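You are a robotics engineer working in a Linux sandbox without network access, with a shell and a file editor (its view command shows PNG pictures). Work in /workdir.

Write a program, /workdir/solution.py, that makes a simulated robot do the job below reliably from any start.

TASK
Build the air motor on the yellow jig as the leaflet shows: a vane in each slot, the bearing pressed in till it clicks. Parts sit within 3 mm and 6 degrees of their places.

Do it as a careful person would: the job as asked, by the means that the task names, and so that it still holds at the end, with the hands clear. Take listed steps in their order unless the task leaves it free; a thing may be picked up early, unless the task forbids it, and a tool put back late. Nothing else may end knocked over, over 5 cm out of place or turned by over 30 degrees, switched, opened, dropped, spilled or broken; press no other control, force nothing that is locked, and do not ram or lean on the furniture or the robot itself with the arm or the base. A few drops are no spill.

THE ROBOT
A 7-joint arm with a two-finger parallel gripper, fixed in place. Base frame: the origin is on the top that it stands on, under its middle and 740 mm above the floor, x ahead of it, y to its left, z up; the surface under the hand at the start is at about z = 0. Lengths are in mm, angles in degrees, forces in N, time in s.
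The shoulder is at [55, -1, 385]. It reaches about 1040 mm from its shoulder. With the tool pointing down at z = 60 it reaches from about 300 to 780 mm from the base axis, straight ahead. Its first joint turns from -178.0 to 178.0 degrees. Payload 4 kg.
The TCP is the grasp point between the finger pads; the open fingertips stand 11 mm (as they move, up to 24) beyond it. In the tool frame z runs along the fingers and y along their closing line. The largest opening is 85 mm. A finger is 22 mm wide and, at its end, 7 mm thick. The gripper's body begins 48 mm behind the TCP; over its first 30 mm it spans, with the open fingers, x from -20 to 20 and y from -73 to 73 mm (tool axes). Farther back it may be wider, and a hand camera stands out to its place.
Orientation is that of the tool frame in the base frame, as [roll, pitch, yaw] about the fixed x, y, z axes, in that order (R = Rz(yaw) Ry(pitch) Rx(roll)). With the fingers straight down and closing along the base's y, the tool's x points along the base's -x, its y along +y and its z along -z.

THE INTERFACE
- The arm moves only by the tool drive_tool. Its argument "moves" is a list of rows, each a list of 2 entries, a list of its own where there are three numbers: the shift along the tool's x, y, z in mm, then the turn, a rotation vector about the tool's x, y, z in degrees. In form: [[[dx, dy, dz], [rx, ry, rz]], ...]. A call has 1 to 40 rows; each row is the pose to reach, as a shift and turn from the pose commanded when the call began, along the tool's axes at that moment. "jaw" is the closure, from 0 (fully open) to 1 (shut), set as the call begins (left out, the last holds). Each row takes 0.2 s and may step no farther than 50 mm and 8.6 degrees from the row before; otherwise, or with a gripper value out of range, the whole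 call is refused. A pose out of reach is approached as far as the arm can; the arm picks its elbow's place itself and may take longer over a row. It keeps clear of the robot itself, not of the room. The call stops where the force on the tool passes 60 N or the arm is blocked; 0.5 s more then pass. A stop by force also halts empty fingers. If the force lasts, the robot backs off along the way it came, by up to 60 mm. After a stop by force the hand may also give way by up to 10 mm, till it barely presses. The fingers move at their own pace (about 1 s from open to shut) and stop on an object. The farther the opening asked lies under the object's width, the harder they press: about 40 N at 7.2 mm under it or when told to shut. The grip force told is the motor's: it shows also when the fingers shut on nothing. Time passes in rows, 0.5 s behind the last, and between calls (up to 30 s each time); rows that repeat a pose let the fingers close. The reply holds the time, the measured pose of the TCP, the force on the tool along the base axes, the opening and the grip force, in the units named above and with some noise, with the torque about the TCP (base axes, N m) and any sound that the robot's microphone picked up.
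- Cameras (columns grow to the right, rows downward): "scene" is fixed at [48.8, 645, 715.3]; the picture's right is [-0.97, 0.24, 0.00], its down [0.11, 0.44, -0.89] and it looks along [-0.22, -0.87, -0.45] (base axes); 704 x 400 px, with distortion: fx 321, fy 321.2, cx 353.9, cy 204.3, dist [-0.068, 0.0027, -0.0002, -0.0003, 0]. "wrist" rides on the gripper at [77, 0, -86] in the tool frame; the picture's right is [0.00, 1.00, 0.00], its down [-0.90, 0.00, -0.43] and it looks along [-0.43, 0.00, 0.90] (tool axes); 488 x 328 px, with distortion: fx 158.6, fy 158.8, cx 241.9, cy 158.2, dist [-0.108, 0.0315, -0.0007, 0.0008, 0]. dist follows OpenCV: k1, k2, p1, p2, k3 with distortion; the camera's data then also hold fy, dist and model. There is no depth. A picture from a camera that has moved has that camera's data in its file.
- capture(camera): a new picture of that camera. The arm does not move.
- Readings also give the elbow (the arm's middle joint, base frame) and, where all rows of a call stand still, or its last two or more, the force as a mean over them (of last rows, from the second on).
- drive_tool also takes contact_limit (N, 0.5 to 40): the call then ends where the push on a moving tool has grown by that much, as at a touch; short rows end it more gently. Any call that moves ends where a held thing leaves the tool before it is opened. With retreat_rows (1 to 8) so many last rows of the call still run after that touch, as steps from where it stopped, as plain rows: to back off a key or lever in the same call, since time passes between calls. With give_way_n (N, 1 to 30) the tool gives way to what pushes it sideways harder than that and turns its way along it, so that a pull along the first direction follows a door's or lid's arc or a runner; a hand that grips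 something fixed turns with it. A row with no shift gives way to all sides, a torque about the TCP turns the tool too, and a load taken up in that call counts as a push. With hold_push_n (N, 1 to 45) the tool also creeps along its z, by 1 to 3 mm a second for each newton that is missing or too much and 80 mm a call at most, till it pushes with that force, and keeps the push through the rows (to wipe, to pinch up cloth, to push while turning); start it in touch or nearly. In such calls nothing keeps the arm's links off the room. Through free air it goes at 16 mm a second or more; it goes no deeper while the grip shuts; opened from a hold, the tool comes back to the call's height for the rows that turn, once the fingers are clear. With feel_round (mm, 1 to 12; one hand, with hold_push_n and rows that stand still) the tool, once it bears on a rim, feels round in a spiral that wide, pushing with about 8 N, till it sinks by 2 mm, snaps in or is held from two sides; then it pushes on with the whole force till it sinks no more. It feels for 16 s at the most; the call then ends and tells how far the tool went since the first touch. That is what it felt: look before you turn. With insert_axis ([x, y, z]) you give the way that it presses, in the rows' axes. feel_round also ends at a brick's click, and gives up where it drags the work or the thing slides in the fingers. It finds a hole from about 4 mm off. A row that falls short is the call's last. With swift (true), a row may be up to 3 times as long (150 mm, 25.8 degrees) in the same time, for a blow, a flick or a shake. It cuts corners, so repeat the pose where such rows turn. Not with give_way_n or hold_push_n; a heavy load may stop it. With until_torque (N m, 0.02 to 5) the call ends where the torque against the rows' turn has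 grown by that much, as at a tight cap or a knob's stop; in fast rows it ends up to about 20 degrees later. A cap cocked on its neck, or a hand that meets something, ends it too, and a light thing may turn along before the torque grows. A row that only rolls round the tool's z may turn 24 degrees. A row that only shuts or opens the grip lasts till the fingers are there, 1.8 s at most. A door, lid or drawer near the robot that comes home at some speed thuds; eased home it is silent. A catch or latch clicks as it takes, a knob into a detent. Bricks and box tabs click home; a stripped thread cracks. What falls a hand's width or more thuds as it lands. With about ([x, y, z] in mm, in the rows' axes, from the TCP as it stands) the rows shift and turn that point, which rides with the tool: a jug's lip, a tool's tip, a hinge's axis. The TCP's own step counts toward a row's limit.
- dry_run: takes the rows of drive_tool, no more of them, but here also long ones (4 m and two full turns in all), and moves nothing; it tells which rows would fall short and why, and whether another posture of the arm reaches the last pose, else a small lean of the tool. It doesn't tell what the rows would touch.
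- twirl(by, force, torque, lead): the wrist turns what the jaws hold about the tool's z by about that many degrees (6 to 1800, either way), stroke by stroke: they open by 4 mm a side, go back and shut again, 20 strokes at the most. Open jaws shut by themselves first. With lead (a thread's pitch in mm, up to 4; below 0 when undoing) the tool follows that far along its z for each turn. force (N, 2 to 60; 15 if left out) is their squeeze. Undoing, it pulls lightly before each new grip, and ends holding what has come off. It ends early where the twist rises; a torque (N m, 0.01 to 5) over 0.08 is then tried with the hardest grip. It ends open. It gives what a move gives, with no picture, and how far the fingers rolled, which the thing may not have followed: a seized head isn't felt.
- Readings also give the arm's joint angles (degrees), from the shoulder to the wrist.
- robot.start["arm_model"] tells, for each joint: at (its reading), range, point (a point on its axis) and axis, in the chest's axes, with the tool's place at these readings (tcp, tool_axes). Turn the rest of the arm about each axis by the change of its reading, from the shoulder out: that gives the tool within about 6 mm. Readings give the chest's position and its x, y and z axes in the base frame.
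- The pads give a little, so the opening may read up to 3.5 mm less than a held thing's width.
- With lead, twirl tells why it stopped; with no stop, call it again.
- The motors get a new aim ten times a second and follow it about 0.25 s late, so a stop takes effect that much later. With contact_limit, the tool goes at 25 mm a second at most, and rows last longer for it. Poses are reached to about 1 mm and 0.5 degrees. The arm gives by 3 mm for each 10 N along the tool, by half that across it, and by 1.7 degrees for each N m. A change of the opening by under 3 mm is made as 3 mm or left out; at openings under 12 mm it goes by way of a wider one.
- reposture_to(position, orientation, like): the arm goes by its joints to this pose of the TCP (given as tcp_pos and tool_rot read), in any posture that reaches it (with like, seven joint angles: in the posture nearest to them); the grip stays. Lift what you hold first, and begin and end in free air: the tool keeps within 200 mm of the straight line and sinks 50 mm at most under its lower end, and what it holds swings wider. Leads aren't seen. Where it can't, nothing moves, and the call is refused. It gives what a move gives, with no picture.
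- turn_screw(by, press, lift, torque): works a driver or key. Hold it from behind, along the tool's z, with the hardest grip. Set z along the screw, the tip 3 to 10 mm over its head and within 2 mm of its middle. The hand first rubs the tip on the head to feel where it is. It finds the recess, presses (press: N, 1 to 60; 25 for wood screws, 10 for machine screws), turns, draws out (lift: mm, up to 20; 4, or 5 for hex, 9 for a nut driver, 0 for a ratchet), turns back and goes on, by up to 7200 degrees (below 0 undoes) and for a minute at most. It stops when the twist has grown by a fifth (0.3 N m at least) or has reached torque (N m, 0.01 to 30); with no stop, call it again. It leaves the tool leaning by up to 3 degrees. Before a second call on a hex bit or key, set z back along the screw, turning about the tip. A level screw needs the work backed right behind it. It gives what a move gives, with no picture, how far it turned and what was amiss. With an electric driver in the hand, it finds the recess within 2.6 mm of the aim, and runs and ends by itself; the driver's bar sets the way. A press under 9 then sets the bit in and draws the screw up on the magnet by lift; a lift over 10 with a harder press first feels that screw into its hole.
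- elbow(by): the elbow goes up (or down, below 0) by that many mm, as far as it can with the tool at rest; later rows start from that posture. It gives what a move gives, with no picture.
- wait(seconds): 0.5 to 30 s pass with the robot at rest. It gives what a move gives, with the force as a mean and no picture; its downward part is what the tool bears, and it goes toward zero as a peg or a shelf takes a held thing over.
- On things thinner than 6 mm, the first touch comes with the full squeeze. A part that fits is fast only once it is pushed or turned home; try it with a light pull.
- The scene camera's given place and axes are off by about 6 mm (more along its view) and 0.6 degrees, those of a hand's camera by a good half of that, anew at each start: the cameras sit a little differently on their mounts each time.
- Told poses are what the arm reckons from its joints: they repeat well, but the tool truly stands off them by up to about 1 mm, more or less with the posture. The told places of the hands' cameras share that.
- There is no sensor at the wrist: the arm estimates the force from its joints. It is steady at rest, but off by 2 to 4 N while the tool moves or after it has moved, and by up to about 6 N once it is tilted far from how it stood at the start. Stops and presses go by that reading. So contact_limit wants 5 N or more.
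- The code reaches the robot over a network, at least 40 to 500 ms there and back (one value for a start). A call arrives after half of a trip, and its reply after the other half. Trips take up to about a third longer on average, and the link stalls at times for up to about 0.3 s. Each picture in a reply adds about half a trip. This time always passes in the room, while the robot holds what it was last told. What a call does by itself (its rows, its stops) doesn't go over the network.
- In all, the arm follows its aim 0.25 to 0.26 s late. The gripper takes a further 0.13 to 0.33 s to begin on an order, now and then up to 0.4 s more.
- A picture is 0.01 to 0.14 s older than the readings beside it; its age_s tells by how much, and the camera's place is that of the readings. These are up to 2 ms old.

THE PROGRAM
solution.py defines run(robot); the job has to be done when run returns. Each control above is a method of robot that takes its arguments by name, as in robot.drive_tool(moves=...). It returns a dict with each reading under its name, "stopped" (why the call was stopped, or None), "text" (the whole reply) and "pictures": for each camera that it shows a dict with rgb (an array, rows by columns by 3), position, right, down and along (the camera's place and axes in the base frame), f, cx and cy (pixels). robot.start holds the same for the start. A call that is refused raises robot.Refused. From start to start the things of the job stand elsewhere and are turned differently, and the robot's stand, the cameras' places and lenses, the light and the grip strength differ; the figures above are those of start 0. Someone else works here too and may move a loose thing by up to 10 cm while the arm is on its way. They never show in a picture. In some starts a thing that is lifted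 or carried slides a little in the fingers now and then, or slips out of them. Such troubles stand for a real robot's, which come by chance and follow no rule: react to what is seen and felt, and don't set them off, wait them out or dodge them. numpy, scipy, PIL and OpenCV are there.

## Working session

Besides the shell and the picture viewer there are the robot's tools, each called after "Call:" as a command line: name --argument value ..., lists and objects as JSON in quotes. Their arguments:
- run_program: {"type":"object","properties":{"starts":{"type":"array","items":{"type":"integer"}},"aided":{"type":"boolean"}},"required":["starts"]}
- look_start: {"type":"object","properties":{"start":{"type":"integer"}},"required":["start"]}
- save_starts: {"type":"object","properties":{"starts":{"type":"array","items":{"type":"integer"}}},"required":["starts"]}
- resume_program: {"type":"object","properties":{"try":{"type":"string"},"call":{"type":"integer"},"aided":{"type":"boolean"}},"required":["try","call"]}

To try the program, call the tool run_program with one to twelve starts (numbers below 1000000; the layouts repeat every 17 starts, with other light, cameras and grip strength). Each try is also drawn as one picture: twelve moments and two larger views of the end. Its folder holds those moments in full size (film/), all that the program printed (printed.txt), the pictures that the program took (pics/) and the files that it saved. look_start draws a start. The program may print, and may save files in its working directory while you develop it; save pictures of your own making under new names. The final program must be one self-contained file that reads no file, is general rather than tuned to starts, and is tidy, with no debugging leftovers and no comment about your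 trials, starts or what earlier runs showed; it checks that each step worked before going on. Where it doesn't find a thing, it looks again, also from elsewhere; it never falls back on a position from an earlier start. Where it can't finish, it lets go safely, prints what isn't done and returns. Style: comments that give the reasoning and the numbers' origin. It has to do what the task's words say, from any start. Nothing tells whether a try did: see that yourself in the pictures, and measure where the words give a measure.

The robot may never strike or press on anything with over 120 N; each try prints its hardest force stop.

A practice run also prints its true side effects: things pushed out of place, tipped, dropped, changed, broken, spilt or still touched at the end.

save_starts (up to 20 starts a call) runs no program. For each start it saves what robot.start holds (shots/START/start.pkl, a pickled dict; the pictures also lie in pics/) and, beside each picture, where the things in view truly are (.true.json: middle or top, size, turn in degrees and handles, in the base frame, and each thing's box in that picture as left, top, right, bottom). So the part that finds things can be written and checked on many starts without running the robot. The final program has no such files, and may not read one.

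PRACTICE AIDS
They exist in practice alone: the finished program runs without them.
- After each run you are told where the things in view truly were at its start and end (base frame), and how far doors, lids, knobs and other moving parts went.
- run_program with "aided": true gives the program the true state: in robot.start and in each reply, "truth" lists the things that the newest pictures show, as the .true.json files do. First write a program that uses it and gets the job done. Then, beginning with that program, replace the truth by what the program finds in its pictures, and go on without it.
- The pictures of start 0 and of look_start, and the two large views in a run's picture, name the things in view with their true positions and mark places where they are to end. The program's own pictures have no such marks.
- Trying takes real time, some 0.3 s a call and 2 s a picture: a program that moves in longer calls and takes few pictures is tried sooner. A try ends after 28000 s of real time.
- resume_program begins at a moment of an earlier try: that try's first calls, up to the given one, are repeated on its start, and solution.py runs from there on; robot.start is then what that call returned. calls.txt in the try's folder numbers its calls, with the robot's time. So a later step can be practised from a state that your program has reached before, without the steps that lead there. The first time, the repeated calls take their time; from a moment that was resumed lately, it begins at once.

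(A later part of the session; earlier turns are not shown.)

```bash
cd /workdir && cat dev/dv.py dev/hook.py dev/mk.sh dev/final.sh dev/e26.py && ls runs/063_start111 && grep -n "measure\|survey\|route\|take\|shut" runs/063_start111/log.txt | head -60
```

```text
import glob,pickle,json,time,sys,os
exec(''.join(open(f).read() for f in sorted(glob.glob('/workdir/src/[1-8]*.py'))))
np.set_printoptions(suppress=True,linewidth=200)
def old(d,n,mount=np.zeros(6)):
    o=pickle.load(open(f'{d}/snap_{n}.pkl','rb')); return View(o['pictures']['wrist'],o['arm']['tcp_pos'],o['arm']['gripper_width'],mount)
def startview(s):
    o=pickle.load(open(f'shots/{s}/start.pkl','rb')); return View(o['pictures']['wrist'],o['tcp_pos'],o['gripper_width'],np.zeros(6))
def show(ims,cols,name='dev/m.png'):
    L=[np.clip(i,0,255).astype(np.uint8) for i in ims]
    H=max(i.shape[0] for i in L); W=max(i.shape[1] for i in L)
    L=[np.pad(i,((0,H-i.shape[0]),(0,W-i.shape[1]),(0,0))) for i in L]
    while len(L)%cols: L.append(np.zeros_like(L[0]))
    cv2.imwrite(name,np.vstack([np.hstack(L[i:i+cols]) for i in range(0,len(L),cols)])[:,:,::-1])
def crop(v,c,half,sc,marks=(),text='',gamma=1.):
    c=np.int32(np.round(c)); M=np.array([[sc,0,sc*(half-c[0])],[0,sc,sc*(half-c[1])]],float)
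    im=cv2.warpAffine(v.rgb,M,(int(2*half*sc),)*2,flags=cv2.INTER_CUBIC); im=(255*(im.clip(0,255)/255)**gamma).astype(np.uint8)
    for uv in marks:
        for q in uv: cv2.circle(im,tuple(np.int32(np.round((q-c+half)*sc*16))),12,(0,255,0),-1,cv2.LINE_AA,4)
    cv2.putText(im,str(text),(4,16),0,.5,(255,255,0),1,cv2.LINE_AA); return im
def marks(v,model,pose):
    out=[]
    for e in model:
        p,n,s=edge_in_view(v,e,pose); out.append(p[s])
    return out
def ortho(v,pose,half,res):
    g=np.arange(-half,half+1e-6,res); X,Y=np.meshgrid(g,-g)
    uv=v.project(pose(np.stack([X,Y,0*X],-1))).astype(np.float32); return cv2.remap(v.rgb,uv[...,0],uv[...,1],cv2.INTER_CUBIC)
def snapview(f,mount=None):
    o=pickle.load(open(f,'rb')); v=View(o['pictures']['wrist'],o['arm']['tcp_pos'],o['arm']['gripper_width'],o['mount'] if mount is None else mount); v.truth=o.get('truth') or []; v.name=os.path.basename(f)[5:-4]; v.arm=o['arm']; return v
class Data:
    def __init__(s,n):
        s.n=n; s.d=[d for d in glob.glob(f'runs/01[123]_start{n}')][0]
        p,y,s.mount=pickle.load(open(s.d+'/jig.pkl','rb')); s.jig=standing(*p,y)
        s.survey=[snapview(f) for f in sorted(glob.glob(s.d+'/snap_*survey.pkl'))]
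        s.T={}; s.vanes={}
        for v in s.survey:
            for t in v.truth:
                if t['name']=='fibre vane': s.vanes[tuple(t['centre'])]=t
                else: s.T[t['name']]=t
    def close(s,k): return [snapview(f) for f in sorted(glob.glob(s.d+f'/snap_{k}[0-9].pkl'))]
    def calib(s): return [snapview(f,s.mount) for f in sorted(glob.glob(s.d+'/snap_*measure_jig.pkl'))]
NAME=dict(R='slotted rotor',C='motor cylinder',E='end plate',B='rotor bearing',V='vane rack',K='rotor block',L='leaflet')

def log(*a): print(*a)
def truth(*a): return ''
import re
def run_jig(d):
    l=[l for l in open(d+'/log.txt') if '] jig ' in l][0]; m=re.search(r'jig \[([^\]]*)\] (\S+)',l)
    J=standing(*map(float,m[1].split()),float(m[2]))
    for f in sorted(glob.glob(d+'/snap_*survey.pkl'))[:8]:
        for t in pickle.load(open(f,'rb')).get('truth') or []:
            if t['name']=='leaflet': return J if J.inverse()(t['centre'])[1]>0 else standing(*J.p,J.yaw+180)
def groups(d,tag):
    F=sorted(glob.glob(d+'/snap_*.pkl')); G=[]; ends={int(l[1:l.index(']')]) for l in open(d+'/log.txt') if '] '+tag in l}
    cur=[]
    for f in F:
        n=int(f.split('snap_')[1][:3]) if f.split('snap_')[1][:3].isdigit() else -1
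        cur=cur+[f] if ('survey' if tag=='survey' else 'views_of-measure') in f else []
        if n in ends and cur: G.append(cur if tag=='survey' else cur[-3:]); cur=[]
    return G
def things(V):
    T={}; vanes=[]
    for v in V:
        for t in v.truth:
            if t['name']=='fibre vane':
                if not any(np.linalg.norm(np.subtract(t['centre'],u['centre']))<2 for u in vanes): vanes.append(t)
            else: T[t['name']]=t
    return T,vanes
KINDS={k.name:k for k in (ROTOR,CYLINDER,PLATE,BEARING,VANE)}
TN={'rotor': 'slotted rotor', 'cylinder': 'motor cylinder', 'end plate': 'end plate', 'bearing': 'rotor bearing', 'vane': 'fibre vane'}
def odd_cases(pat='runs/027_*'):
    out=[]
    for d in sorted(glob.glob(pat)):
        for l in open(d+'/log.txt'):
            m=re.match(r'\[(\d+)\] CASE ([a-z ]+) \[.*\] (\d+) (\d+)',l)
            if m and int(m[4]):
                V=[snapview(glob.glob(f'{d}/snap_{n:03d}*')[0]) for n in range(int(m[1])-int(m[4])+1,int(m[1])+1)]
                T=[t for v in V for t in v.truth if t['name']==TN[m[2]]]
                if T: out.append((d[9:],KINDS[m[2]],V,T[0]))
    return out


# ---- dev hooks
import pickle as _pk, time as _time, sys as _sys
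np.set_printoptions(suppress=True, linewidth=200, precision=1)
_N = [0]; _LOG = []
def log(*a):
    with open('log.txt', 'a') as f: print('[%d]' % _N[0], *a, file=f)
_print = print
def print(*a, **k):
    if 'file' in k or not str(a[0]).startswith('trying again'): _print(*a, **k)
    if 'file' not in k: log('PRINT', *a)
_NAMES = {'rotor': 'slotted rotor', 'cylinder': 'motor cylinder', 'end plate': 'end plate', 'bearing': 'rotor bearing', 'vane': 'fibre vane'}
def truth(view, kind, pose):
    T = [t for t in view.truth or [] if t['name'] == _NAMES[kind.name]]
    if not T: return ''
    c = pose(kind.length / 2 * UP)
    t = min(T, key=lambda t: np.linalg.norm(c - t['centre']))
    return '| true-est %s yaw %.0f tilt %s' % (t['centre'] - c, wrap(t['yaw'] - pose.yaw, kind.period), t['tilt'])
def _look(self, name=None):
    o = self.robot.capture(camera="wrist")
    picture = o["pictures"]["wrist"]
    _N[0] += 1
    if name is None:
        f = _sys._getframe(1); names = []
        while f is not None and f.f_code.co_name != 'run' and len(names) < 2:
            if not f.f_code.co_name.startswith('<'): names.append(f.f_code.co_name)
            f = f.f_back
        name = '%03d_' % _N[0] + '-'.join(names)
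    o['arm'] = {k: v for k, v in self.reply.items() if k != 'pictures'}; o['mount'] = self.mount
    _pk.dump(o, open(f'snap_{name}.pkl', 'wb'))
    v = View(picture, self.pose.p, self.opening, self.mount); v.name = name; v.truth = o.get('truth')
    def meta(kind, pose):
        o['meta'] = (kind, pose.p, pose.R); _pk.dump(o, open(f'snap_{name}.pkl', 'wb'))
    v.meta = meta
    return v
Arm.look = _look
_note = Arm.note
def _note2(self, reply):
    _note(self, reply)
    if reply.get('heard'): log('  HEARD', reply['heard'], 't', reply['clock'])
Arm.note = _note2
def st(a, tag=''):
    r = a.reply
    log(tag, 'p', a.pose.p, 'err', a.pose.p - a.aim.p, 'F', r.get('mean force', r['wrist_force']), 'w', r['gripper_width'], r['grasp_force'], 't', r['clock'], (r['stopped'] or '')[:60])
def vanes_in(views, J):
    C = J.inverse(); T = {tuple(t['centre']): t for v in views for t in v.truth or [] if t['name'] == 'fibre vane'}
    R = [t['centre'] for v in views for t in v.truth or [] if t['name'] == 'slotted rotor']
    if not R: return ''
    return '| V ' + ' '.join('%d:%.1f' % (bearing_of(C(c)) % 360, apart(c, R[0])) + ('' if abs(c[2] - 61) < 1 else '@%.0f' % c[2]) for c in sorted(T, key=lambda c: bearing_of(C(c)) % 360) if apart(c, J.p) < 40)
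#!/bin/bash
# usage: mk.sh [experiment file]  -> solution.py with dev hooks
cd /workdir; cat src/[1-8]*.py dev/hook.py $1 > solution.py; python3 -m py_compile solution.py && echo built
#!/bin/bash
# final build: no dev lines, no hook
cd /workdir; cat src/[1-8]*.py | grep -v '# dev$' > solution.py; python3 -m py_compile solution.py && echo built final; grep -n 'log(\|truth\|# dev' solution.py
def run(robot):
    arm = Arm(robot); F = Fitter(arm); B = F.bench
    F.fit_part(ROTOR); F.fit_part(CYLINDER)
    k = int(abs(arm.mount[0]) * 1000); state = {}; last = {}
    _go, _views = Fitter.let_go, Bench.views_of
    def radial(v, want):
        T = [t for t in v.truth or [] if t['name'] == 'fibre vane' and np.linalg.norm(want - t['centre']) < 6]
        return '%.1f/%d' % ((T[0]['centre'] - B.jig.p) @ towards(state['yaw']), T[0]['tilt']) if T else 'nan/0'
    def go(self):
        if self.kind is VANE and self.holding() and apart(arm.pose.p, B.jig.p) < 30 and VANE.middle(arm.pose @ self.held)[2] < 75:
            out = towards(state['yaw']); p0 = arm.pose.p; want = VANE.middle(arm.pose @ self.held)
            before = radial(arm.look(), want)
            state['pre'] = before; state['done'] = True
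        _go(self)
    def views(self, *a):
        last['v'] = _views(self, *a); return last['v']
    Fitter.let_go, Bench.views_of = go, views
    for _ in range(16):
        try:
            slots, strays, litter = F.look_into_motor()
            if state.get('done'):
                R = turn('z', state['yaw'])
                T = {tuple(t['centre']) for v in last['v'] for t in v.truth or [] if t['name'] == 'fibre vane'}
                c = [q for q in (R.T @ (np.array(c) - B.jig.p) for c in T) if 5 < q[0] < 30 and abs(q[1]) < 4]
                pic = [s + VANE_PLACE for y, s in strays if abs(wrap(y - state['yaw'])) < 20]
                log('RES', state['name'], 'end %.1f' % (c[0][0] if c else np.nan), 'pic %.1f' % (pic[0] if pic else np.nan), 'pre', state['pre'])
            state.clear()
            if not slots or not B.racked or litter is not None: return
            slot = max(slots, key=lambda s: F.play(s.yaw))
            if F.play(slot.yaw) < 4.2:
                F.turn_rotor(max((-120, 120, -60, 60), key=lambda a: sum(F.play(s.yaw + a) > 4.2 for s in slots)) - wrap(B.built[ROTOR].yaw - B.jig.yaw, 60)); continue
            state.update(yaw=slot.yaw, name='RS'[k % 2]); k += 1
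            F.fit_vane([slot.shifted({'R': 0.8, 'S': 1.5}[state['name']] * towards(slot.yaw))] * len(slots))
        except Stuck as t:
            log('TR', t); state.clear()
calls.txt
film
film.png
log.txt
pics
printed.txt
snap_001_measure_jig-find_jig.pkl
snap_002_measure_jig-find_jig.pkl
snap_003_measure_jig-find_jig.pkl
snap_004_measure_jig-find_jig.pkl
snap_005_measure_jig-find_jig.pkl
snap_006_measure_jig-find_jig.pkl
snap_007_measure_jig-find_jig.pkl
snap_008_measure_jig-find_jig.pkl
snap_009_look_down_on-survey.pkl
snap_010_look_down_on-survey.pkl
snap_011_look_down_on-survey.pkl
snap_012_look_down_on-survey.pkl
snap_013_look_down_on-survey.pkl
snap_014_look_down_on-survey.pkl
snap_015_look_down_on-survey.pkl
snap_016_look_down_on-survey.pkl
snap_017_views_of-measure.pkl
snap_018_views_of-measure.pkl
snap_019_views_of-measure.pkl
snap_020_views_of-measure.pkl
snap_021_views_of-measure.pkl
snap_022_views_of-measure.pkl
snap_023_views_of-measure.pkl
snap_024_views_of-measure.pkl
snap_025_views_of-measure.pkl
snap_026_views_of-measure.pkl
snap_027_look_down_on-survey.pkl
snap_028_look_down_on-survey.pkl
snap_029_look_down_on-survey.pkl
snap_030_look_down_on-survey.pkl
snap_031_look_down_on-survey.pkl
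snap_032_look_down_on-survey.pkl
snap_033_look_down_on-survey.pkl
snap_034_look_down_on-survey.pkl
snap_035_views_of-measure.pkl
snap_036_views_of-measure.pkl
snap_037_views_of-measure.pkl
snap_038_views_of-measure.pkl
snap_039_views_of-measure.pkl
snap_040_views_of-measure.pkl
snap_041_views_of-measure.pkl
snap_042_views_of-measure.pkl
snap_043_views_of-measure.pkl
snap_044_views_of-measure.pkl
snap_045_views_of-measure.pkl
snap_046_views_of-measure.pkl
snap_047_views_of-measure.pkl
snap_048_views_of-measure.pkl
snap_049_look_down_on-survey.pkl
snap_050_look_down_on-survey.pkl
snap_051_look_down_on-survey.pkl
snap_052_look_down_on-survey.pkl
snap_053_look_down_on-survey.pkl
snap_054_look_down_on-survey.pkl
snap_055_look_down_on-survey.pkl
snap_056_look_down_on-survey.pkl
snap_057_look_down_on-survey.pkl
snap_058_views_of-measure.pkl
snap_059_views_of-measure.pkl
snap_060_views_of-measure.pkl
snap_061_views_of-measure.pkl
snap_062_views_of-measure.pkl
snap_063_views_of-measure.pkl
snap_064_views_of-measure.pkl
snap_065_views_of-measure.pkl
snap_066_views_of-measure.pkl
snap_067_views_of-measure.pkl
solution.py
18:[16] survey {'rotor': [0.74, 0.63], 'cylinder': [0.86, 0.47], 'end plate': [0.86, 0.4], 'bearing': [0.71, 0.37], 'vane': [0.29, 0.27], 'rack': [0.75, 0.27], 'block': [0.82, 0.46]}
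21:[18] measure rotor [ 591.8 -278.5   17.6] 55.5 share 0.68 tilt 90 roll 18 | true-est [-0.8  0.5  0.4] yaw 0 tilt 90 [0.16, 0.0, 0.0, 0.0, 0.0, 0.68, 0.67]
22:[18] route rotor w 35.4 52 to [ 380.1 -344.1   17.6] [(-7, 0), (40, 0)]
24:[18] take: left -0.5 err [-0.6  0.1 -0.5] F [-0.1, -0.4, 0.1]
25:[18]   shut 35.6
29:[20] measure rotor [ 417.6 -347.4   17.7] 85.3 share 0.79 tilt 90 roll 44 | true-est [0.4 1.4 0.3] yaw 1 tilt 90 [0.0, 0.0, 0.0, 0.0, 0.0, 0.79, 0.72]
30:[20] route rotor w 35.4 52 to [ 488.4 -219.7   20. ] [(38, -45), (57, 45)]
32:[20] take: left -0.5 err [-0.5  0.1 -0.5] F [-2.5, 0.4, 0.2]
33:[20]   shut 0.0
34:[20] PRINT trying again: the fingers didn't shut on the rotor
37:[22] measure rotor [ 481.8 -287.1   39.8] 50.1 share 0.43 tilt 90 roll 49 | true-est [-155.8  -54.9  -21.8] yaw 20 tilt 90 [0.43, 0.31]
42:[26] measure rotor [ 479.3 -276.2   31.3] 44.6 share 0.34 tilt 90 roll 51 | true-est [-153.3  -65.8  -13.3] yaw 25 tilt 90 [0.34, 0.27]
51:[34] survey {'rotor': [0.6, 0.59], 'cylinder': [0.86, 0.47], 'end plate': [0.87, 0.39], 'bearing': [0.73, 0.31], 'vane': [0.28, 0.28], 'rack': [0.62, 0.31], 'block': [0.82, 0.45]}
54:[36] measure rotor [ 351.  -333.5   38. ] 1.7 share 0.00  | true-est [-25.   -8.5 -20. ] yaw 8 tilt 90 [0.0, 0.0, 0.0, 0.0, 0.0, 0.0, 0.0]
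57:[38] measure rotor [490.5 -47.8  38. ] 88.9 share 0.00  | true-est [-164.5 -294.2  -20. ] yaw -19 tilt 90 [0.0, 0.0, 0.0, 0.0, 0.0, 0.0, 0.0]
60:[40] measure rotor [ 459.5 -221.3   25.7] -179.0 share 0.38 tilt 90 roll 71 | true-est [-133.5 -120.7   -7.7] yaw 9 tilt 90 [0.25, 0.0, 0.0, 0.29, 0.25, 0.38, 0.37]
63:[42] measure rotor [ 473.3 -161.1   17.6] -48.1 share 0.48 tilt 90 roll 85 | true-est [-147.3 -180.9    0.4] yaw -2 tilt 90 [0.3, 0.29, 0.25, 0.32, 0.0, 0.48, 0.34]
68:[46] measure rotor [ 494.9 -215.6   47.2] -60.4 share 0.00 tilt 90 roll 40 | true-est [-168.9 -126.4  -29.2] yaw 10 tilt 90 [0.0, 0.0]
71:[48] measure rotor [ 365.1 -194.7   25.7] 172.0 share 0.31 tilt 90 roll 65 | true-est [ -39.1 -147.3   -7.7] yaw 18 tilt 90 [0.0, 0.0, 0.0, 0.0, 0.0, 0.31, 0.27]
81:[57] survey {'rotor': [0.71, 0.7], 'cylinder': [0.85, 0.59], 'end plate': [0.86, 0.4], 'bearing': [0.62, 0.43], 'vane': [0.25, 0.23], 'rack': [0.65, 0.25], 'block': [0.7, 0.42]}
84:[59] measure rotor [ 329.7 -338.    17.7] -50.0 share 0.00 tilt 90 roll 25 | true-est [-3.7 -4.   0.3] yaw -0 tilt 90 [0.0, 0.0]
87:[61] measure rotor [ 354.6 -333.    38. ] -0.9 share 0.00  | true-est [-28.6  -9.  -20. ] yaw 11 tilt 90 [0.0, 0.0, 0.0, 0.0, 0.0, 0.0, 0.0]
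90:[63] measure rotor [ 461.5 -194.3   29.8] -40.7 share 0.40 tilt 90 roll 55 | true-est [-135.5 -147.7  -11.8] yaw -9 tilt 90 [0.4, 0.33]
93:[65] measure rotor [ 359.7 -193.    21.5] 163.0 share 0.37 tilt 90 roll 59 | true-est [ -33.7 -149.    -3.5] yaw 27 tilt 90 [0.37, 0.27]
96:[67] measure rotor [ 500.8 -207.2   25.6] -77.2 share 0.38 tilt 90 roll 6 | true-est [-174.8 -134.8   -7.6] yaw 27 tilt 90 [0.32, 0.28, 0.28, 0.3, 0.22, 0.38, 0.31]
```

```bash
cd /workdir && cat src/10_head.py src/20_view.py
```

```text
"""Builds the air motor on the yellow jig, in the leaflet's order: rotor, cylinder,
six vanes, end plate, bearing.

Everything is found with the hand camera. Its mount is off by several millimetres,
so it is first calibrated on the jig. Parts are then measured by fitting their edges,
on the bench and again in the fingers, and each one is felt into place.
Lengths are in mm, angles in degrees, forces in N.
"""
from collections import namedtuple
from contextlib import suppress
from dataclasses import dataclass
from functools import lru_cache

import cv2
import numpy as np
from scipy import ndimage
from scipy.spatial.transform import Rotation

# The jig, measured by touch and from close pictures. Its x runs along the base plate,
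# its y to the back of the bench; the dowel pin stands in front, on the label's side.
JIG_HALF = (65.3, 42.2)
JIG_BASE_TOP = 8.0
JIG_FLOOR = 42.0            # the grey plate that the motor stands on
JIG_RIM_TOP, JIG_RIM_R = 47.0, 33.0
PIN_AT, PIN_TOP = 23.0, 92.0

# The parts, from close pictures. Each has its origin in the middle of its underside,
# z up and, if it has a dowel hole, that hole at y = -PIN_AT like the jig's pin.
ROTOR_R, PINION_LEN, ROTOR_FACE, ROTOR_LEN = 17.7, 22.0, 60.0, 76.0
SLOT_WIDTH, SHAFT_R, PINION_R = 4.0, 5.0, 6.3
SHAFT_MIDDLE = (ROTOR_FACE + ROTOR_LEN) / 2
CYLINDER_R, CYLINDER_LEN, BORE_R, BORE_SHIFT = 27.0, 38.0, 21.0, 2.4
PLATE_R, BOSS_R, PLATE_FLANGE, PLATE_LEN = 27.0, 16.4, 7.0, 15.0
BEARING_R, BEARING_LEN = 13.0, 8.0
VANE_WIDTH, VANE_THICK, VANE_LEN = 10.0, 3.0, 38.0
VANE_PLACE = 12.7           # a vane's middle from the rotor's axis, when flush with its side
RACK_HALF, RACK_TOP, RACK_PITCH, RACK_FLOOR = (110.0, 20.0), 19.0, 36.0, 6.0
BLOCK_HALF, BLOCK_TOP = (40.0, 35.0), 29.0      # a wooden block that the job doesn't need
MOTOR_FACE = JIG_FLOOR + CYLINDER_LEN   # top of rotor body, vanes and cylinder when home

# The robot, from its description and its arm model.
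STAND_R = 125.0             # its round foot, from pictures
JAW_SPAN = 85.0
FINGER_HALF = 11.0
CAMERA_AT = np.array([77.0, 0.0, -86.0])
CAMERA_AXES = np.array([[0.0, 1.0, 0.0], [-0.9023, 0.0, -0.431], [-0.431, 0.0, 0.9023]])

ORIGIN, UP = np.zeros(3), np.array([0.0, 0.0, 1.0])


class Stuck(Exception):
    """The job can't go on; the message says what was seen or felt."""


class Trouble(Stuck):
    """A step did not work out, but may be tried again."""


class Missed(Trouble):
    """The fingers didn't get hold of a part."""


# ---------------------------------------------------------------- geometry

def turn(axis, angle):
    return Rotation.from_euler(axis, angle, degrees=True).as_matrix()


def rotation(vector):
    return Rotation.from_rotvec(vector, degrees=True).as_matrix()


def rotation_vector(matrix):
    return Rotation.from_matrix(matrix).as_rotvec(degrees=True)


def wrap(angle, period=360.0):
    return (angle + period / 2) % period - period / 2


def towards(angle):
    """Level unit vector(s) at a compass angle about z."""
    a = np.radians(angle)
    return np.stack([np.cos(a), np.sin(a), np.zeros_like(a)], -1)


def bearing_of(vector):
    return float(np.degrees(np.arctan2(vector[1], vector[0])))


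def apart(a, b):
    """Level distance between two points."""
    return float(np.hypot(a[0] - b[0], a[1] - b[1]))


class Pose:
    """A place p and axes R; `a @ b` chains poses, `a(points)` maps points."""

    def __init__(self, p=(0.0, 0.0, 0.0), R=np.eye(3)):
        self.p, self.R = np.array(p, float), R

    def __matmul__(self, other):
        return Pose(self.p + self.R @ other.p, self.R @ other.R)

    def __call__(self, points):
        return np.asarray(points, float) @ self.R.T + self.p

    def inverse(self):
        return Pose(-self.R.T @ self.p, self.R.T)

    def shifted(self, by):
        return Pose(self.p + by, self.R)

    def at_height(self, z):
        return Pose([self.p[0], self.p[1], z], self.R)

    def swung(self, vector, pivot):
        """Turned by a rotation vector in the base axes, about one of its own points."""
        return Pose(self(pivot), rotation(vector) @ self.R) @ Pose(-pivot)

    @property
    def yaw(self):
        return bearing_of(self.R[:, 0])


def differ(a, b, shift, angle):
    """Whether two poses are more than this shift or this angle apart."""
    return np.linalg.norm(a.p - b.p) > shift or np.linalg.norm(rotation_vector(a.R.T @ b.R)) > angle


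def standing(x, y, z, yaw=0.0):
    return Pose([x, y, z], turn("z", yaw))


def lying(point, along, direction, roll, pitch=0.0):
    """A part on its side, its top end pointing in that compass direction. The point is
    on its axis, `along` from its underside."""
    axes = turn("z", direction) @ turn("y", 90.0 - pitch) @ turn("z", roll)
    return Pose(point - along * axes[:, 2], axes)


def is_upright(pose):
    return pose.R[2, 2] > 0.999


def is_lying(pose):
    return abs(pose.R[2, 2]) < 0.5


def is_overturned(pose):
    return pose.R[2, 2] < -0.5


def hand(p, heading, tilt=0.0):
    """The tool pointing down, its camera looking towards `heading`. A positive tilt,
    about the closing line, leans the wrist that way and brings the camera over the TCP."""
    return Pose(p, turn("z", heading) @ turn("y", tilt) @ np.diag([-1.0, 1.0, -1.0]))


def heading_and_tilt(pose):
    heading = bearing_of(pose.R[:, 1]) - 90.0
    fingers = pose.R[:, 2]
    return heading, float(np.degrees(np.arctan2(-fingers @ towards(heading), -fingers[2])))


def tip_reach(opening):
    """How far the fingertips stand beyond the TCP. They swing on 57 mm links;
    the curve matches touches on the bench at five openings to 0.2 mm."""
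    swing = np.arcsin((opening / 2 - 5.4) / 57.15)
    return 24.3 - 57.15 * (1 - np.cos(swing)) * 0.975


def hand_boxes(opening):
    """The gripper as boxes (low corner, high corner) in the tool frame: its body, and on
    each side the fingertip, the finger, its knuckle and the outer link that bulges above it."""
    half, tip = opening / 2, tip_reach(opening)
    boxes = [((-20, -40, -78), (20, 40, -48)), ((-38, -42, -110), (38, 42, -72))]
    for low, high in (((-FINGER_HALF, half, tip - 10), (FINGER_HALF, half + 7, tip)),
                      ((-FINGER_HALF, half, tip - 38), (FINGER_HALF, half + 14, tip - 10)),
                      ((-18, half, -60), (18, half + 32, tip - 36)),
                      ((-12, half, -100), (12, 66 + half / 5, -42))):
        boxes.append((low, high))
        boxes.append(((low[0], -high[1], low[2]), (high[0], -low[1], high[2])))
    return boxes


def corners(low, high):
    return np.array([[x, y, z] for x in (low[0], high[0]) for y in (low[1], high[1])
                     for z in (low[2], high[2])], float)


# ---------------------------------------------------------------- pictures

def channels_of(colours):
    r, g, b = np.moveaxis(colours, -1, 0)
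    return {"r": r, "b": b, "grey": (r + g + b) / 3,
            "yellow": np.minimum(r, g) - b, "red": r - g, "rust": r - 1.5 * g + 0.5 * b,
            "warm": r - b, "cool": 1.5 * b - r}


class View:
    """A picture of the hand camera with the tool's pose at that moment."""

    def __init__(self, picture, tcp, opening, mount):
        axes = np.array([picture["right"], picture["down"], picture["along"]], float)
        # The camera's axes are told with more decimals than the tool's angles.
        self.tool = Pose(tcp, Rotation.from_matrix(axes.T @ CAMERA_AXES).as_matrix())
        self.opening = opening
        self.focal = np.array([picture["f"], picture["fy"]], float)
        self.centre = np.array([picture["cx"], picture["cy"]], float)
        self.dist = np.array(picture["dist"], float)
        self.rgb = picture["rgb"].astype(np.float32)
        self.set_mount(mount)
        # Most of what lies straight under the camera is bench. Scaling each colour to make
        # that a grey of 100 takes out the exposure and the colour cast.
        eye = self.camera().p
        grid = np.linspace(-0.8, 0.8, 40) * eye[2]
        pixels = self.project([[eye[0] + x, eye[1] + y, 0.0] for x in grid for y in grid])
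        columns, rows = np.int32(pixels[self.shows(pixels)]).T
        colours = self.rgb[rows, columns]
        usual = np.abs(np.log((colours + 1) / (np.median(colours, 0) + 1))).max(1).argsort()
        bench = np.median(colours[usual[:len(usual) // 2]], 0)
        self.colours = np.float32(self.rgb * (100.0 / np.maximum(bench, 20.0)))
        self.channels = channels_of(self.colours)

    def set_mount(self, mount):
        """Takes the mount's error (shift and turn in the tool frame) into account
        and works out which pixels the gripper hides."""
        self.mount = np.array(mount, float)
        self.clear = np.ones(self.rgb.shape[:2], np.uint8)
        self.clear[:3] = self.clear[-3:] = self.clear[:, :3] = self.clear[:, -3:] = 0
        for low, high in hand_boxes(self.opening):
            self.ignore(self.tool(corners(low, high)))

    def ignore(self, points):
        """Strikes out the pixels of what lies between these points."""
        pixels = self.project(points).clip(-2000, 2000)
        cv2.fillConvexPoly(self.clear, cv2.convexHull(np.int32(pixels.round())), 0)

    def camera(self, mount=None):
        mount = self.mount if mount is None else mount
        return self.tool @ Pose(CAMERA_AT + mount[:3], rotation(mount[3:]) @ CAMERA_AXES.T)

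    def project(self, points, mount=None):
        camera = self.camera(mount)
        q = (np.asarray(points, float) - camera.p) @ camera.R
        # Points behind the camera are sent far outside the picture.
        depth = np.maximum(q[..., 2], 0.2 * np.hypot(q[..., 0], q[..., 1]) + 1e-6)
        x, y = q[..., 0] / depth, q[..., 1] / depth
        k1, k2, p1, p2, k3 = self.dist
        r2 = x * x + y * y
        radial = 1 + r2 * (k1 + r2 * (k2 + r2 * k3))
        return np.stack([x * radial + 2 * p1 * x * y + p2 * (r2 + 2 * x * x),
                         y * radial + 2 * p2 * x * y + p1 * (r2 + 2 * y * y)],
                        -1) * self.focal + self.centre

    def on_level(self, pixels, z):
        """The points at height z that these pixels show."""
        matrix = np.array([[self.focal[0], 0, self.centre[0]],
                           [0, self.focal[1], self.centre[1]], [0, 0, 1]])
        flat = cv2.undistortPointsIter(np.asarray(pixels, float).reshape(-1, 1, 2), matrix,
                                       self.dist, None, None, (3, 40, 1e-8)).reshape(-1, 2)
        camera = self.camera()
        rays = np.c_[flat, np.ones(len(flat))] @ camera.R.T
        return camera.p + rays * ((z - camera.p[2]) / np.minimum(rays[:, 2], -1e-3))[:, None]

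    def sample(self, channel, pixels, order=1):
        return ndimage.map_coordinates(self.channels[channel], [pixels[..., 1], pixels[..., 0]],
                                       order=order, mode="nearest")

    def shows(self, pixels):
        return ndimage.map_coordinates(self.clear, [pixels[..., 1], pixels[..., 0]], order=0) > 0

    def values(self, channel, points):
        """The channel at these points of the room; NaN where the picture doesn't show them."""
        pixels = self.project(points)
        return np.where(self.shows(pixels), self.sample(channel, pixels), np.nan)


# An edge of a model: its points, the unit vectors across and along it, the channel it shows
# in, whether that channel rises (1) or falls (-1) across it or does either (0), and a rule
# `seen(points, across, eye)` for which points a camera at `eye` sees (all in the model's frame).
Edge = namedtuple("Edge", "points across along channel sign seen")
FEWEST_POINTS = 30      # a model that shows fewer edge points than this scores less


def always(points, across, eye):
    return np.ones(len(points), bool)


def overhead(points, across, eye):
    """The camera is at least 27 degrees over the face; seen flatter, its edges run together."""
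    return eye[2] - points[:, 2] > 0.45 * np.linalg.norm(eye - points, axis=1)


def facing(points, across, eye):
    """The edge's outside is turned to the camera."""
    return ((eye - points) * across).sum(1) > 0


def turned_away(points, across, eye):
    return ~facing(points, across, eye)


def grazing(points, across, eye):
    """The line of sight touches a round side here, to within 3 degrees."""
    sight = (eye - points)[:, :2]
    return np.abs((sight * across[:, :2]).sum(1)) < 0.053 * np.linalg.norm(sight, axis=1)


def outline(points, across, eye):
    """Of the two faces of a box that meet at the edge, the camera sees just one."""
    return np.where(across == 0, 1.0, across * (eye - points)).prod(1) < 0


def ring(radius, z, channel, sign, seen=always, centre=(0.0, 0.0)):
    count = int(np.clip(3 * radius, 14, 60))
    across = towards(np.arange(count) * 360.0 / count)
    return Edge(radius * across + [centre[0], centre[1], z], across, np.cross(UP, across),
                channel, sign, seen)


def line(start, end, across, count, channel, sign, seen=always):
    start, end = np.array(start, float), np.array(end, float)
    along = (end - start) / np.linalg.norm(end - start)
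    return Edge(np.linspace(start, end, count), np.tile(np.array(across, float), (count, 1)),
                np.tile(along, (count, 1)), channel, sign, seen)


def joined(edges):
    """Edges of the same kind as one."""
    return Edge(*(np.vstack([edge[k] for edge in edges]) for k in range(3)), *edges[0][3:])


def flank(radius, low, high, channel, sign):
    """The two straight sides of an upright cylinder's outline."""
    return joined([line(radius * out + low * UP, radius * out + high * UP, out,
                        int((high - low) / 3) + 2, channel, sign, grazing)
                   for out in towards(np.arange(0.0, 360.0, 6.0))])


def frame(half_x, half_y, z, channel, spacing, centre=(0.0, 0.0)):
    """The sides of a level rectangle that stands out in the channel."""
    half, sides = np.array([half_x, half_y, 0.0]), []
    for out in towards(np.arange(0.0, 360.0, 90.0)):
        middle, run = [centre[0], centre[1], z] + out * half, 0.75 * np.cross(UP, out) * half
        sides.append(line(middle - run, middle + run, out,
                          int(2 * np.linalg.norm(run) / spacing) + 1, channel, -1))
    return joined(sides)


def box(half_x, half_y, height, channel, spacing):
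    """The outline of an upright box that stands out in the channel."""
    half, edges = np.array([half_x, half_y, height / 2]), []
    for along in np.eye(3):
        for s, t in ((1, 1), (1, -1), (-1, 1), (-1, -1)):
            out = s * np.roll(along, 1) + t * np.roll(along, 2)
            middle, run = (UP + out) * half, 0.75 * along * half
            edges.append(line(middle - run, middle + run, out,
                              int(2 * np.linalg.norm(run) / spacing) + 1, channel, -1, outline))
    return joined(edges)


def edge_in_view(view, edge, pose):
    """An edge's pixels, their unit normals in the picture, and which of them can be seen."""
    pixels = view.project(pose(edge.points))
    along = view.project(pose(edge.points + 0.1 * edge.along)) - pixels
    across = view.project(pose(edge.points + 0.1 * edge.across)) - pixels
    normals = along[:, ::-1] * [1, -1] / (np.linalg.norm(along, axis=1, keepdims=True) + 1e-12)
    normals *= np.where((normals * across).sum(1) < 0, -1, 1)[:, None]
    eye = pose.inverse()(view.camera().p)
    seen = (edge.seen(edge.points, edge.across, eye)
            & view.shows(pixels + 1.5 * normals) & view.shows(pixels - 1.5 * normals))
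    return pixels, normals, seen


def edge_strength(view, model, pose, shifts, span=1.0):
    """How well the model's edges show when it is moved by each of the shifts: the mean
    step over 2 * span pixels. The root keeps a few very strong steps from deciding."""
    total, count = np.zeros(len(shifts)), 0
    for edge in model:
        _, normals, seen = edge_in_view(view, edge, pose)
        pixels = view.project(pose(edge.points[seen])[None] + shifts[:, None])
        step = (view.sample(edge.channel, pixels + span * normals[seen])
                - view.sample(edge.channel, pixels - span * normals[seen]))
        step = step * edge.sign if edge.sign else np.abs(step)
        total += (np.sign(step) * np.sqrt(np.abs(step)) * view.shows(pixels)).sum(1)
        count += seen.sum()
    return total / max(count, FEWEST_POINTS)


def scan(views, model, poses, reach, step, span=1.0, axes=np.eye(3)[:2]):
    """The best of these poses, each shifted by up to `reach` along two axes, and its strength."""
    offsets = np.arange(-reach, reach + step / 2, step)
    shifts = np.array([[u, v] for u in offsets for v in offsets]) @ axes
    best, best_strength = None, -np.inf
    for pose in poses:
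        strength = np.mean([edge_strength(view, model, pose, shifts, span) for view in views], 0)
        if strength.max() > best_strength:
            best, best_strength = pose.shifted(shifts[strength.argmax()]), strength.max()
    return best, float(best_strength)


def find_edges(view, model, pose, width):
    """Looks for the steepest step within `width` pixels across each visible edge point.
    Gives the model points that found one, its place and normal, and how many were tried."""
    offsets = np.arange(-width - 0.5, width + 0.51, 0.25)
    found, tried = [], 0
    for edge in model:
        pixels, normals, seen = edge_in_view(view, edge, pose)
        points, pixels, normals = edge.points[seen], pixels[seen], normals[seen]
        tried += len(points)
        profile = view.sample(edge.channel, pixels[:, None] + offsets[:, None] * normals[:, None])
        slope = profile[:, 4:] - profile[:, :-4]       # over one pixel
        slope = slope * edge.sign if edge.sign else np.abs(slope)
        peak = slope.argmax(1)
        top = slope.max(1, keepdims=True)
        # The middle of the peak's upper half is steadier than its very top.
        near = np.abs(np.arange(slope.shape[1]) - peak[:, None]) <= 4
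        weight = np.maximum(slope - 0.6 * top, 0) * near + 1e-9
        offset = (weight * offsets[2:-2]).sum(1) / weight.sum(1)
        good = (peak > 0) & (peak < slope.shape[1] - 1) & (top[:, 0] > 4.0)    # above the grain
        found.append(np.c_[points, pixels + offset[:, None] * normals, normals][good])
    found = np.vstack(found)
    return found[:, :3], found[:, 3:5], found[:, 5:], tried


def solve(misses, start, prior, spread):
    """Robust Gauss-Newton: makes misses(x), in pixels, small while x stays within about
    `spread` of `prior`. Edges are found to about 0.3 pixel; larger misses count less."""
    x, spread = np.array(start, float), np.array(spread, float)
    for _ in range(6):
        miss = misses(x)
        slopes = np.stack([(misses(x + 0.01 * unit) - miss) / 0.01 for unit in np.eye(len(x))], 1)
        weight = 1 / (0.4 ** 2 + miss ** 2)
        x -= np.linalg.solve((slopes.T * weight) @ slopes + np.diag(spread ** -2.0),
                             (slopes.T * weight) @ miss + (x - prior) / spread ** 2)
    return x


def fit(views, model, pose_of, spread, widths=(2.5, 1.5, 1.2)):
    """Fits pose_of(x), from x = 0, to the views' edges. Gives the pose and the share of
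    the visible edge points that have a step within 0.7 pixel of them."""
    x = prior = np.zeros(len(spread))
    for width in widths:
        found = [find_edges(view, model, pose_of(x), width) for view in views]

        def misses(y):
            pose = pose_of(y)
            return np.concatenate([((view.project(pose(points)) - pixels) * normals).sum(1)
                                   for view, (points, pixels, normals, _) in zip(views, found)])
        x = solve(misses, x, prior, spread)
    tried = max(sum(f[3] for f in found), FEWEST_POINTS * len(views))
    return pose_of(x), float((np.abs(misses(x)) < 0.7).sum() / tried)


def fit_standing(views, model, pose, rise=0.01, spin=10.0, widths=(2.5, 1.5, 1.2)):
    """Fits the place and yaw of a thing that keeps its lean; `rise` and `spin` are how far
    its height and its yaw may be off."""
    return fit(views, model, lambda x: Pose(pose.p + x[:3], turn("z", x[3]) @ pose.R),
               (5.0, 5.0, rise, spin), widths)


def fit_free(views, model, pose, pivot, shift=(5.0, 5.0, 5.0), swing=(10.0, 10.0, 10.0)):
    """Fits shifts along the thing's own axes, and turns about them at the height `pivot`."""
    lever = Pose(pivot * UP)
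    return fit(views, model, lambda x: pose @ lever @ Pose(x[:3], rotation(x[3:])) @ lever.inverse(),
               np.r_[shift, swing])
```

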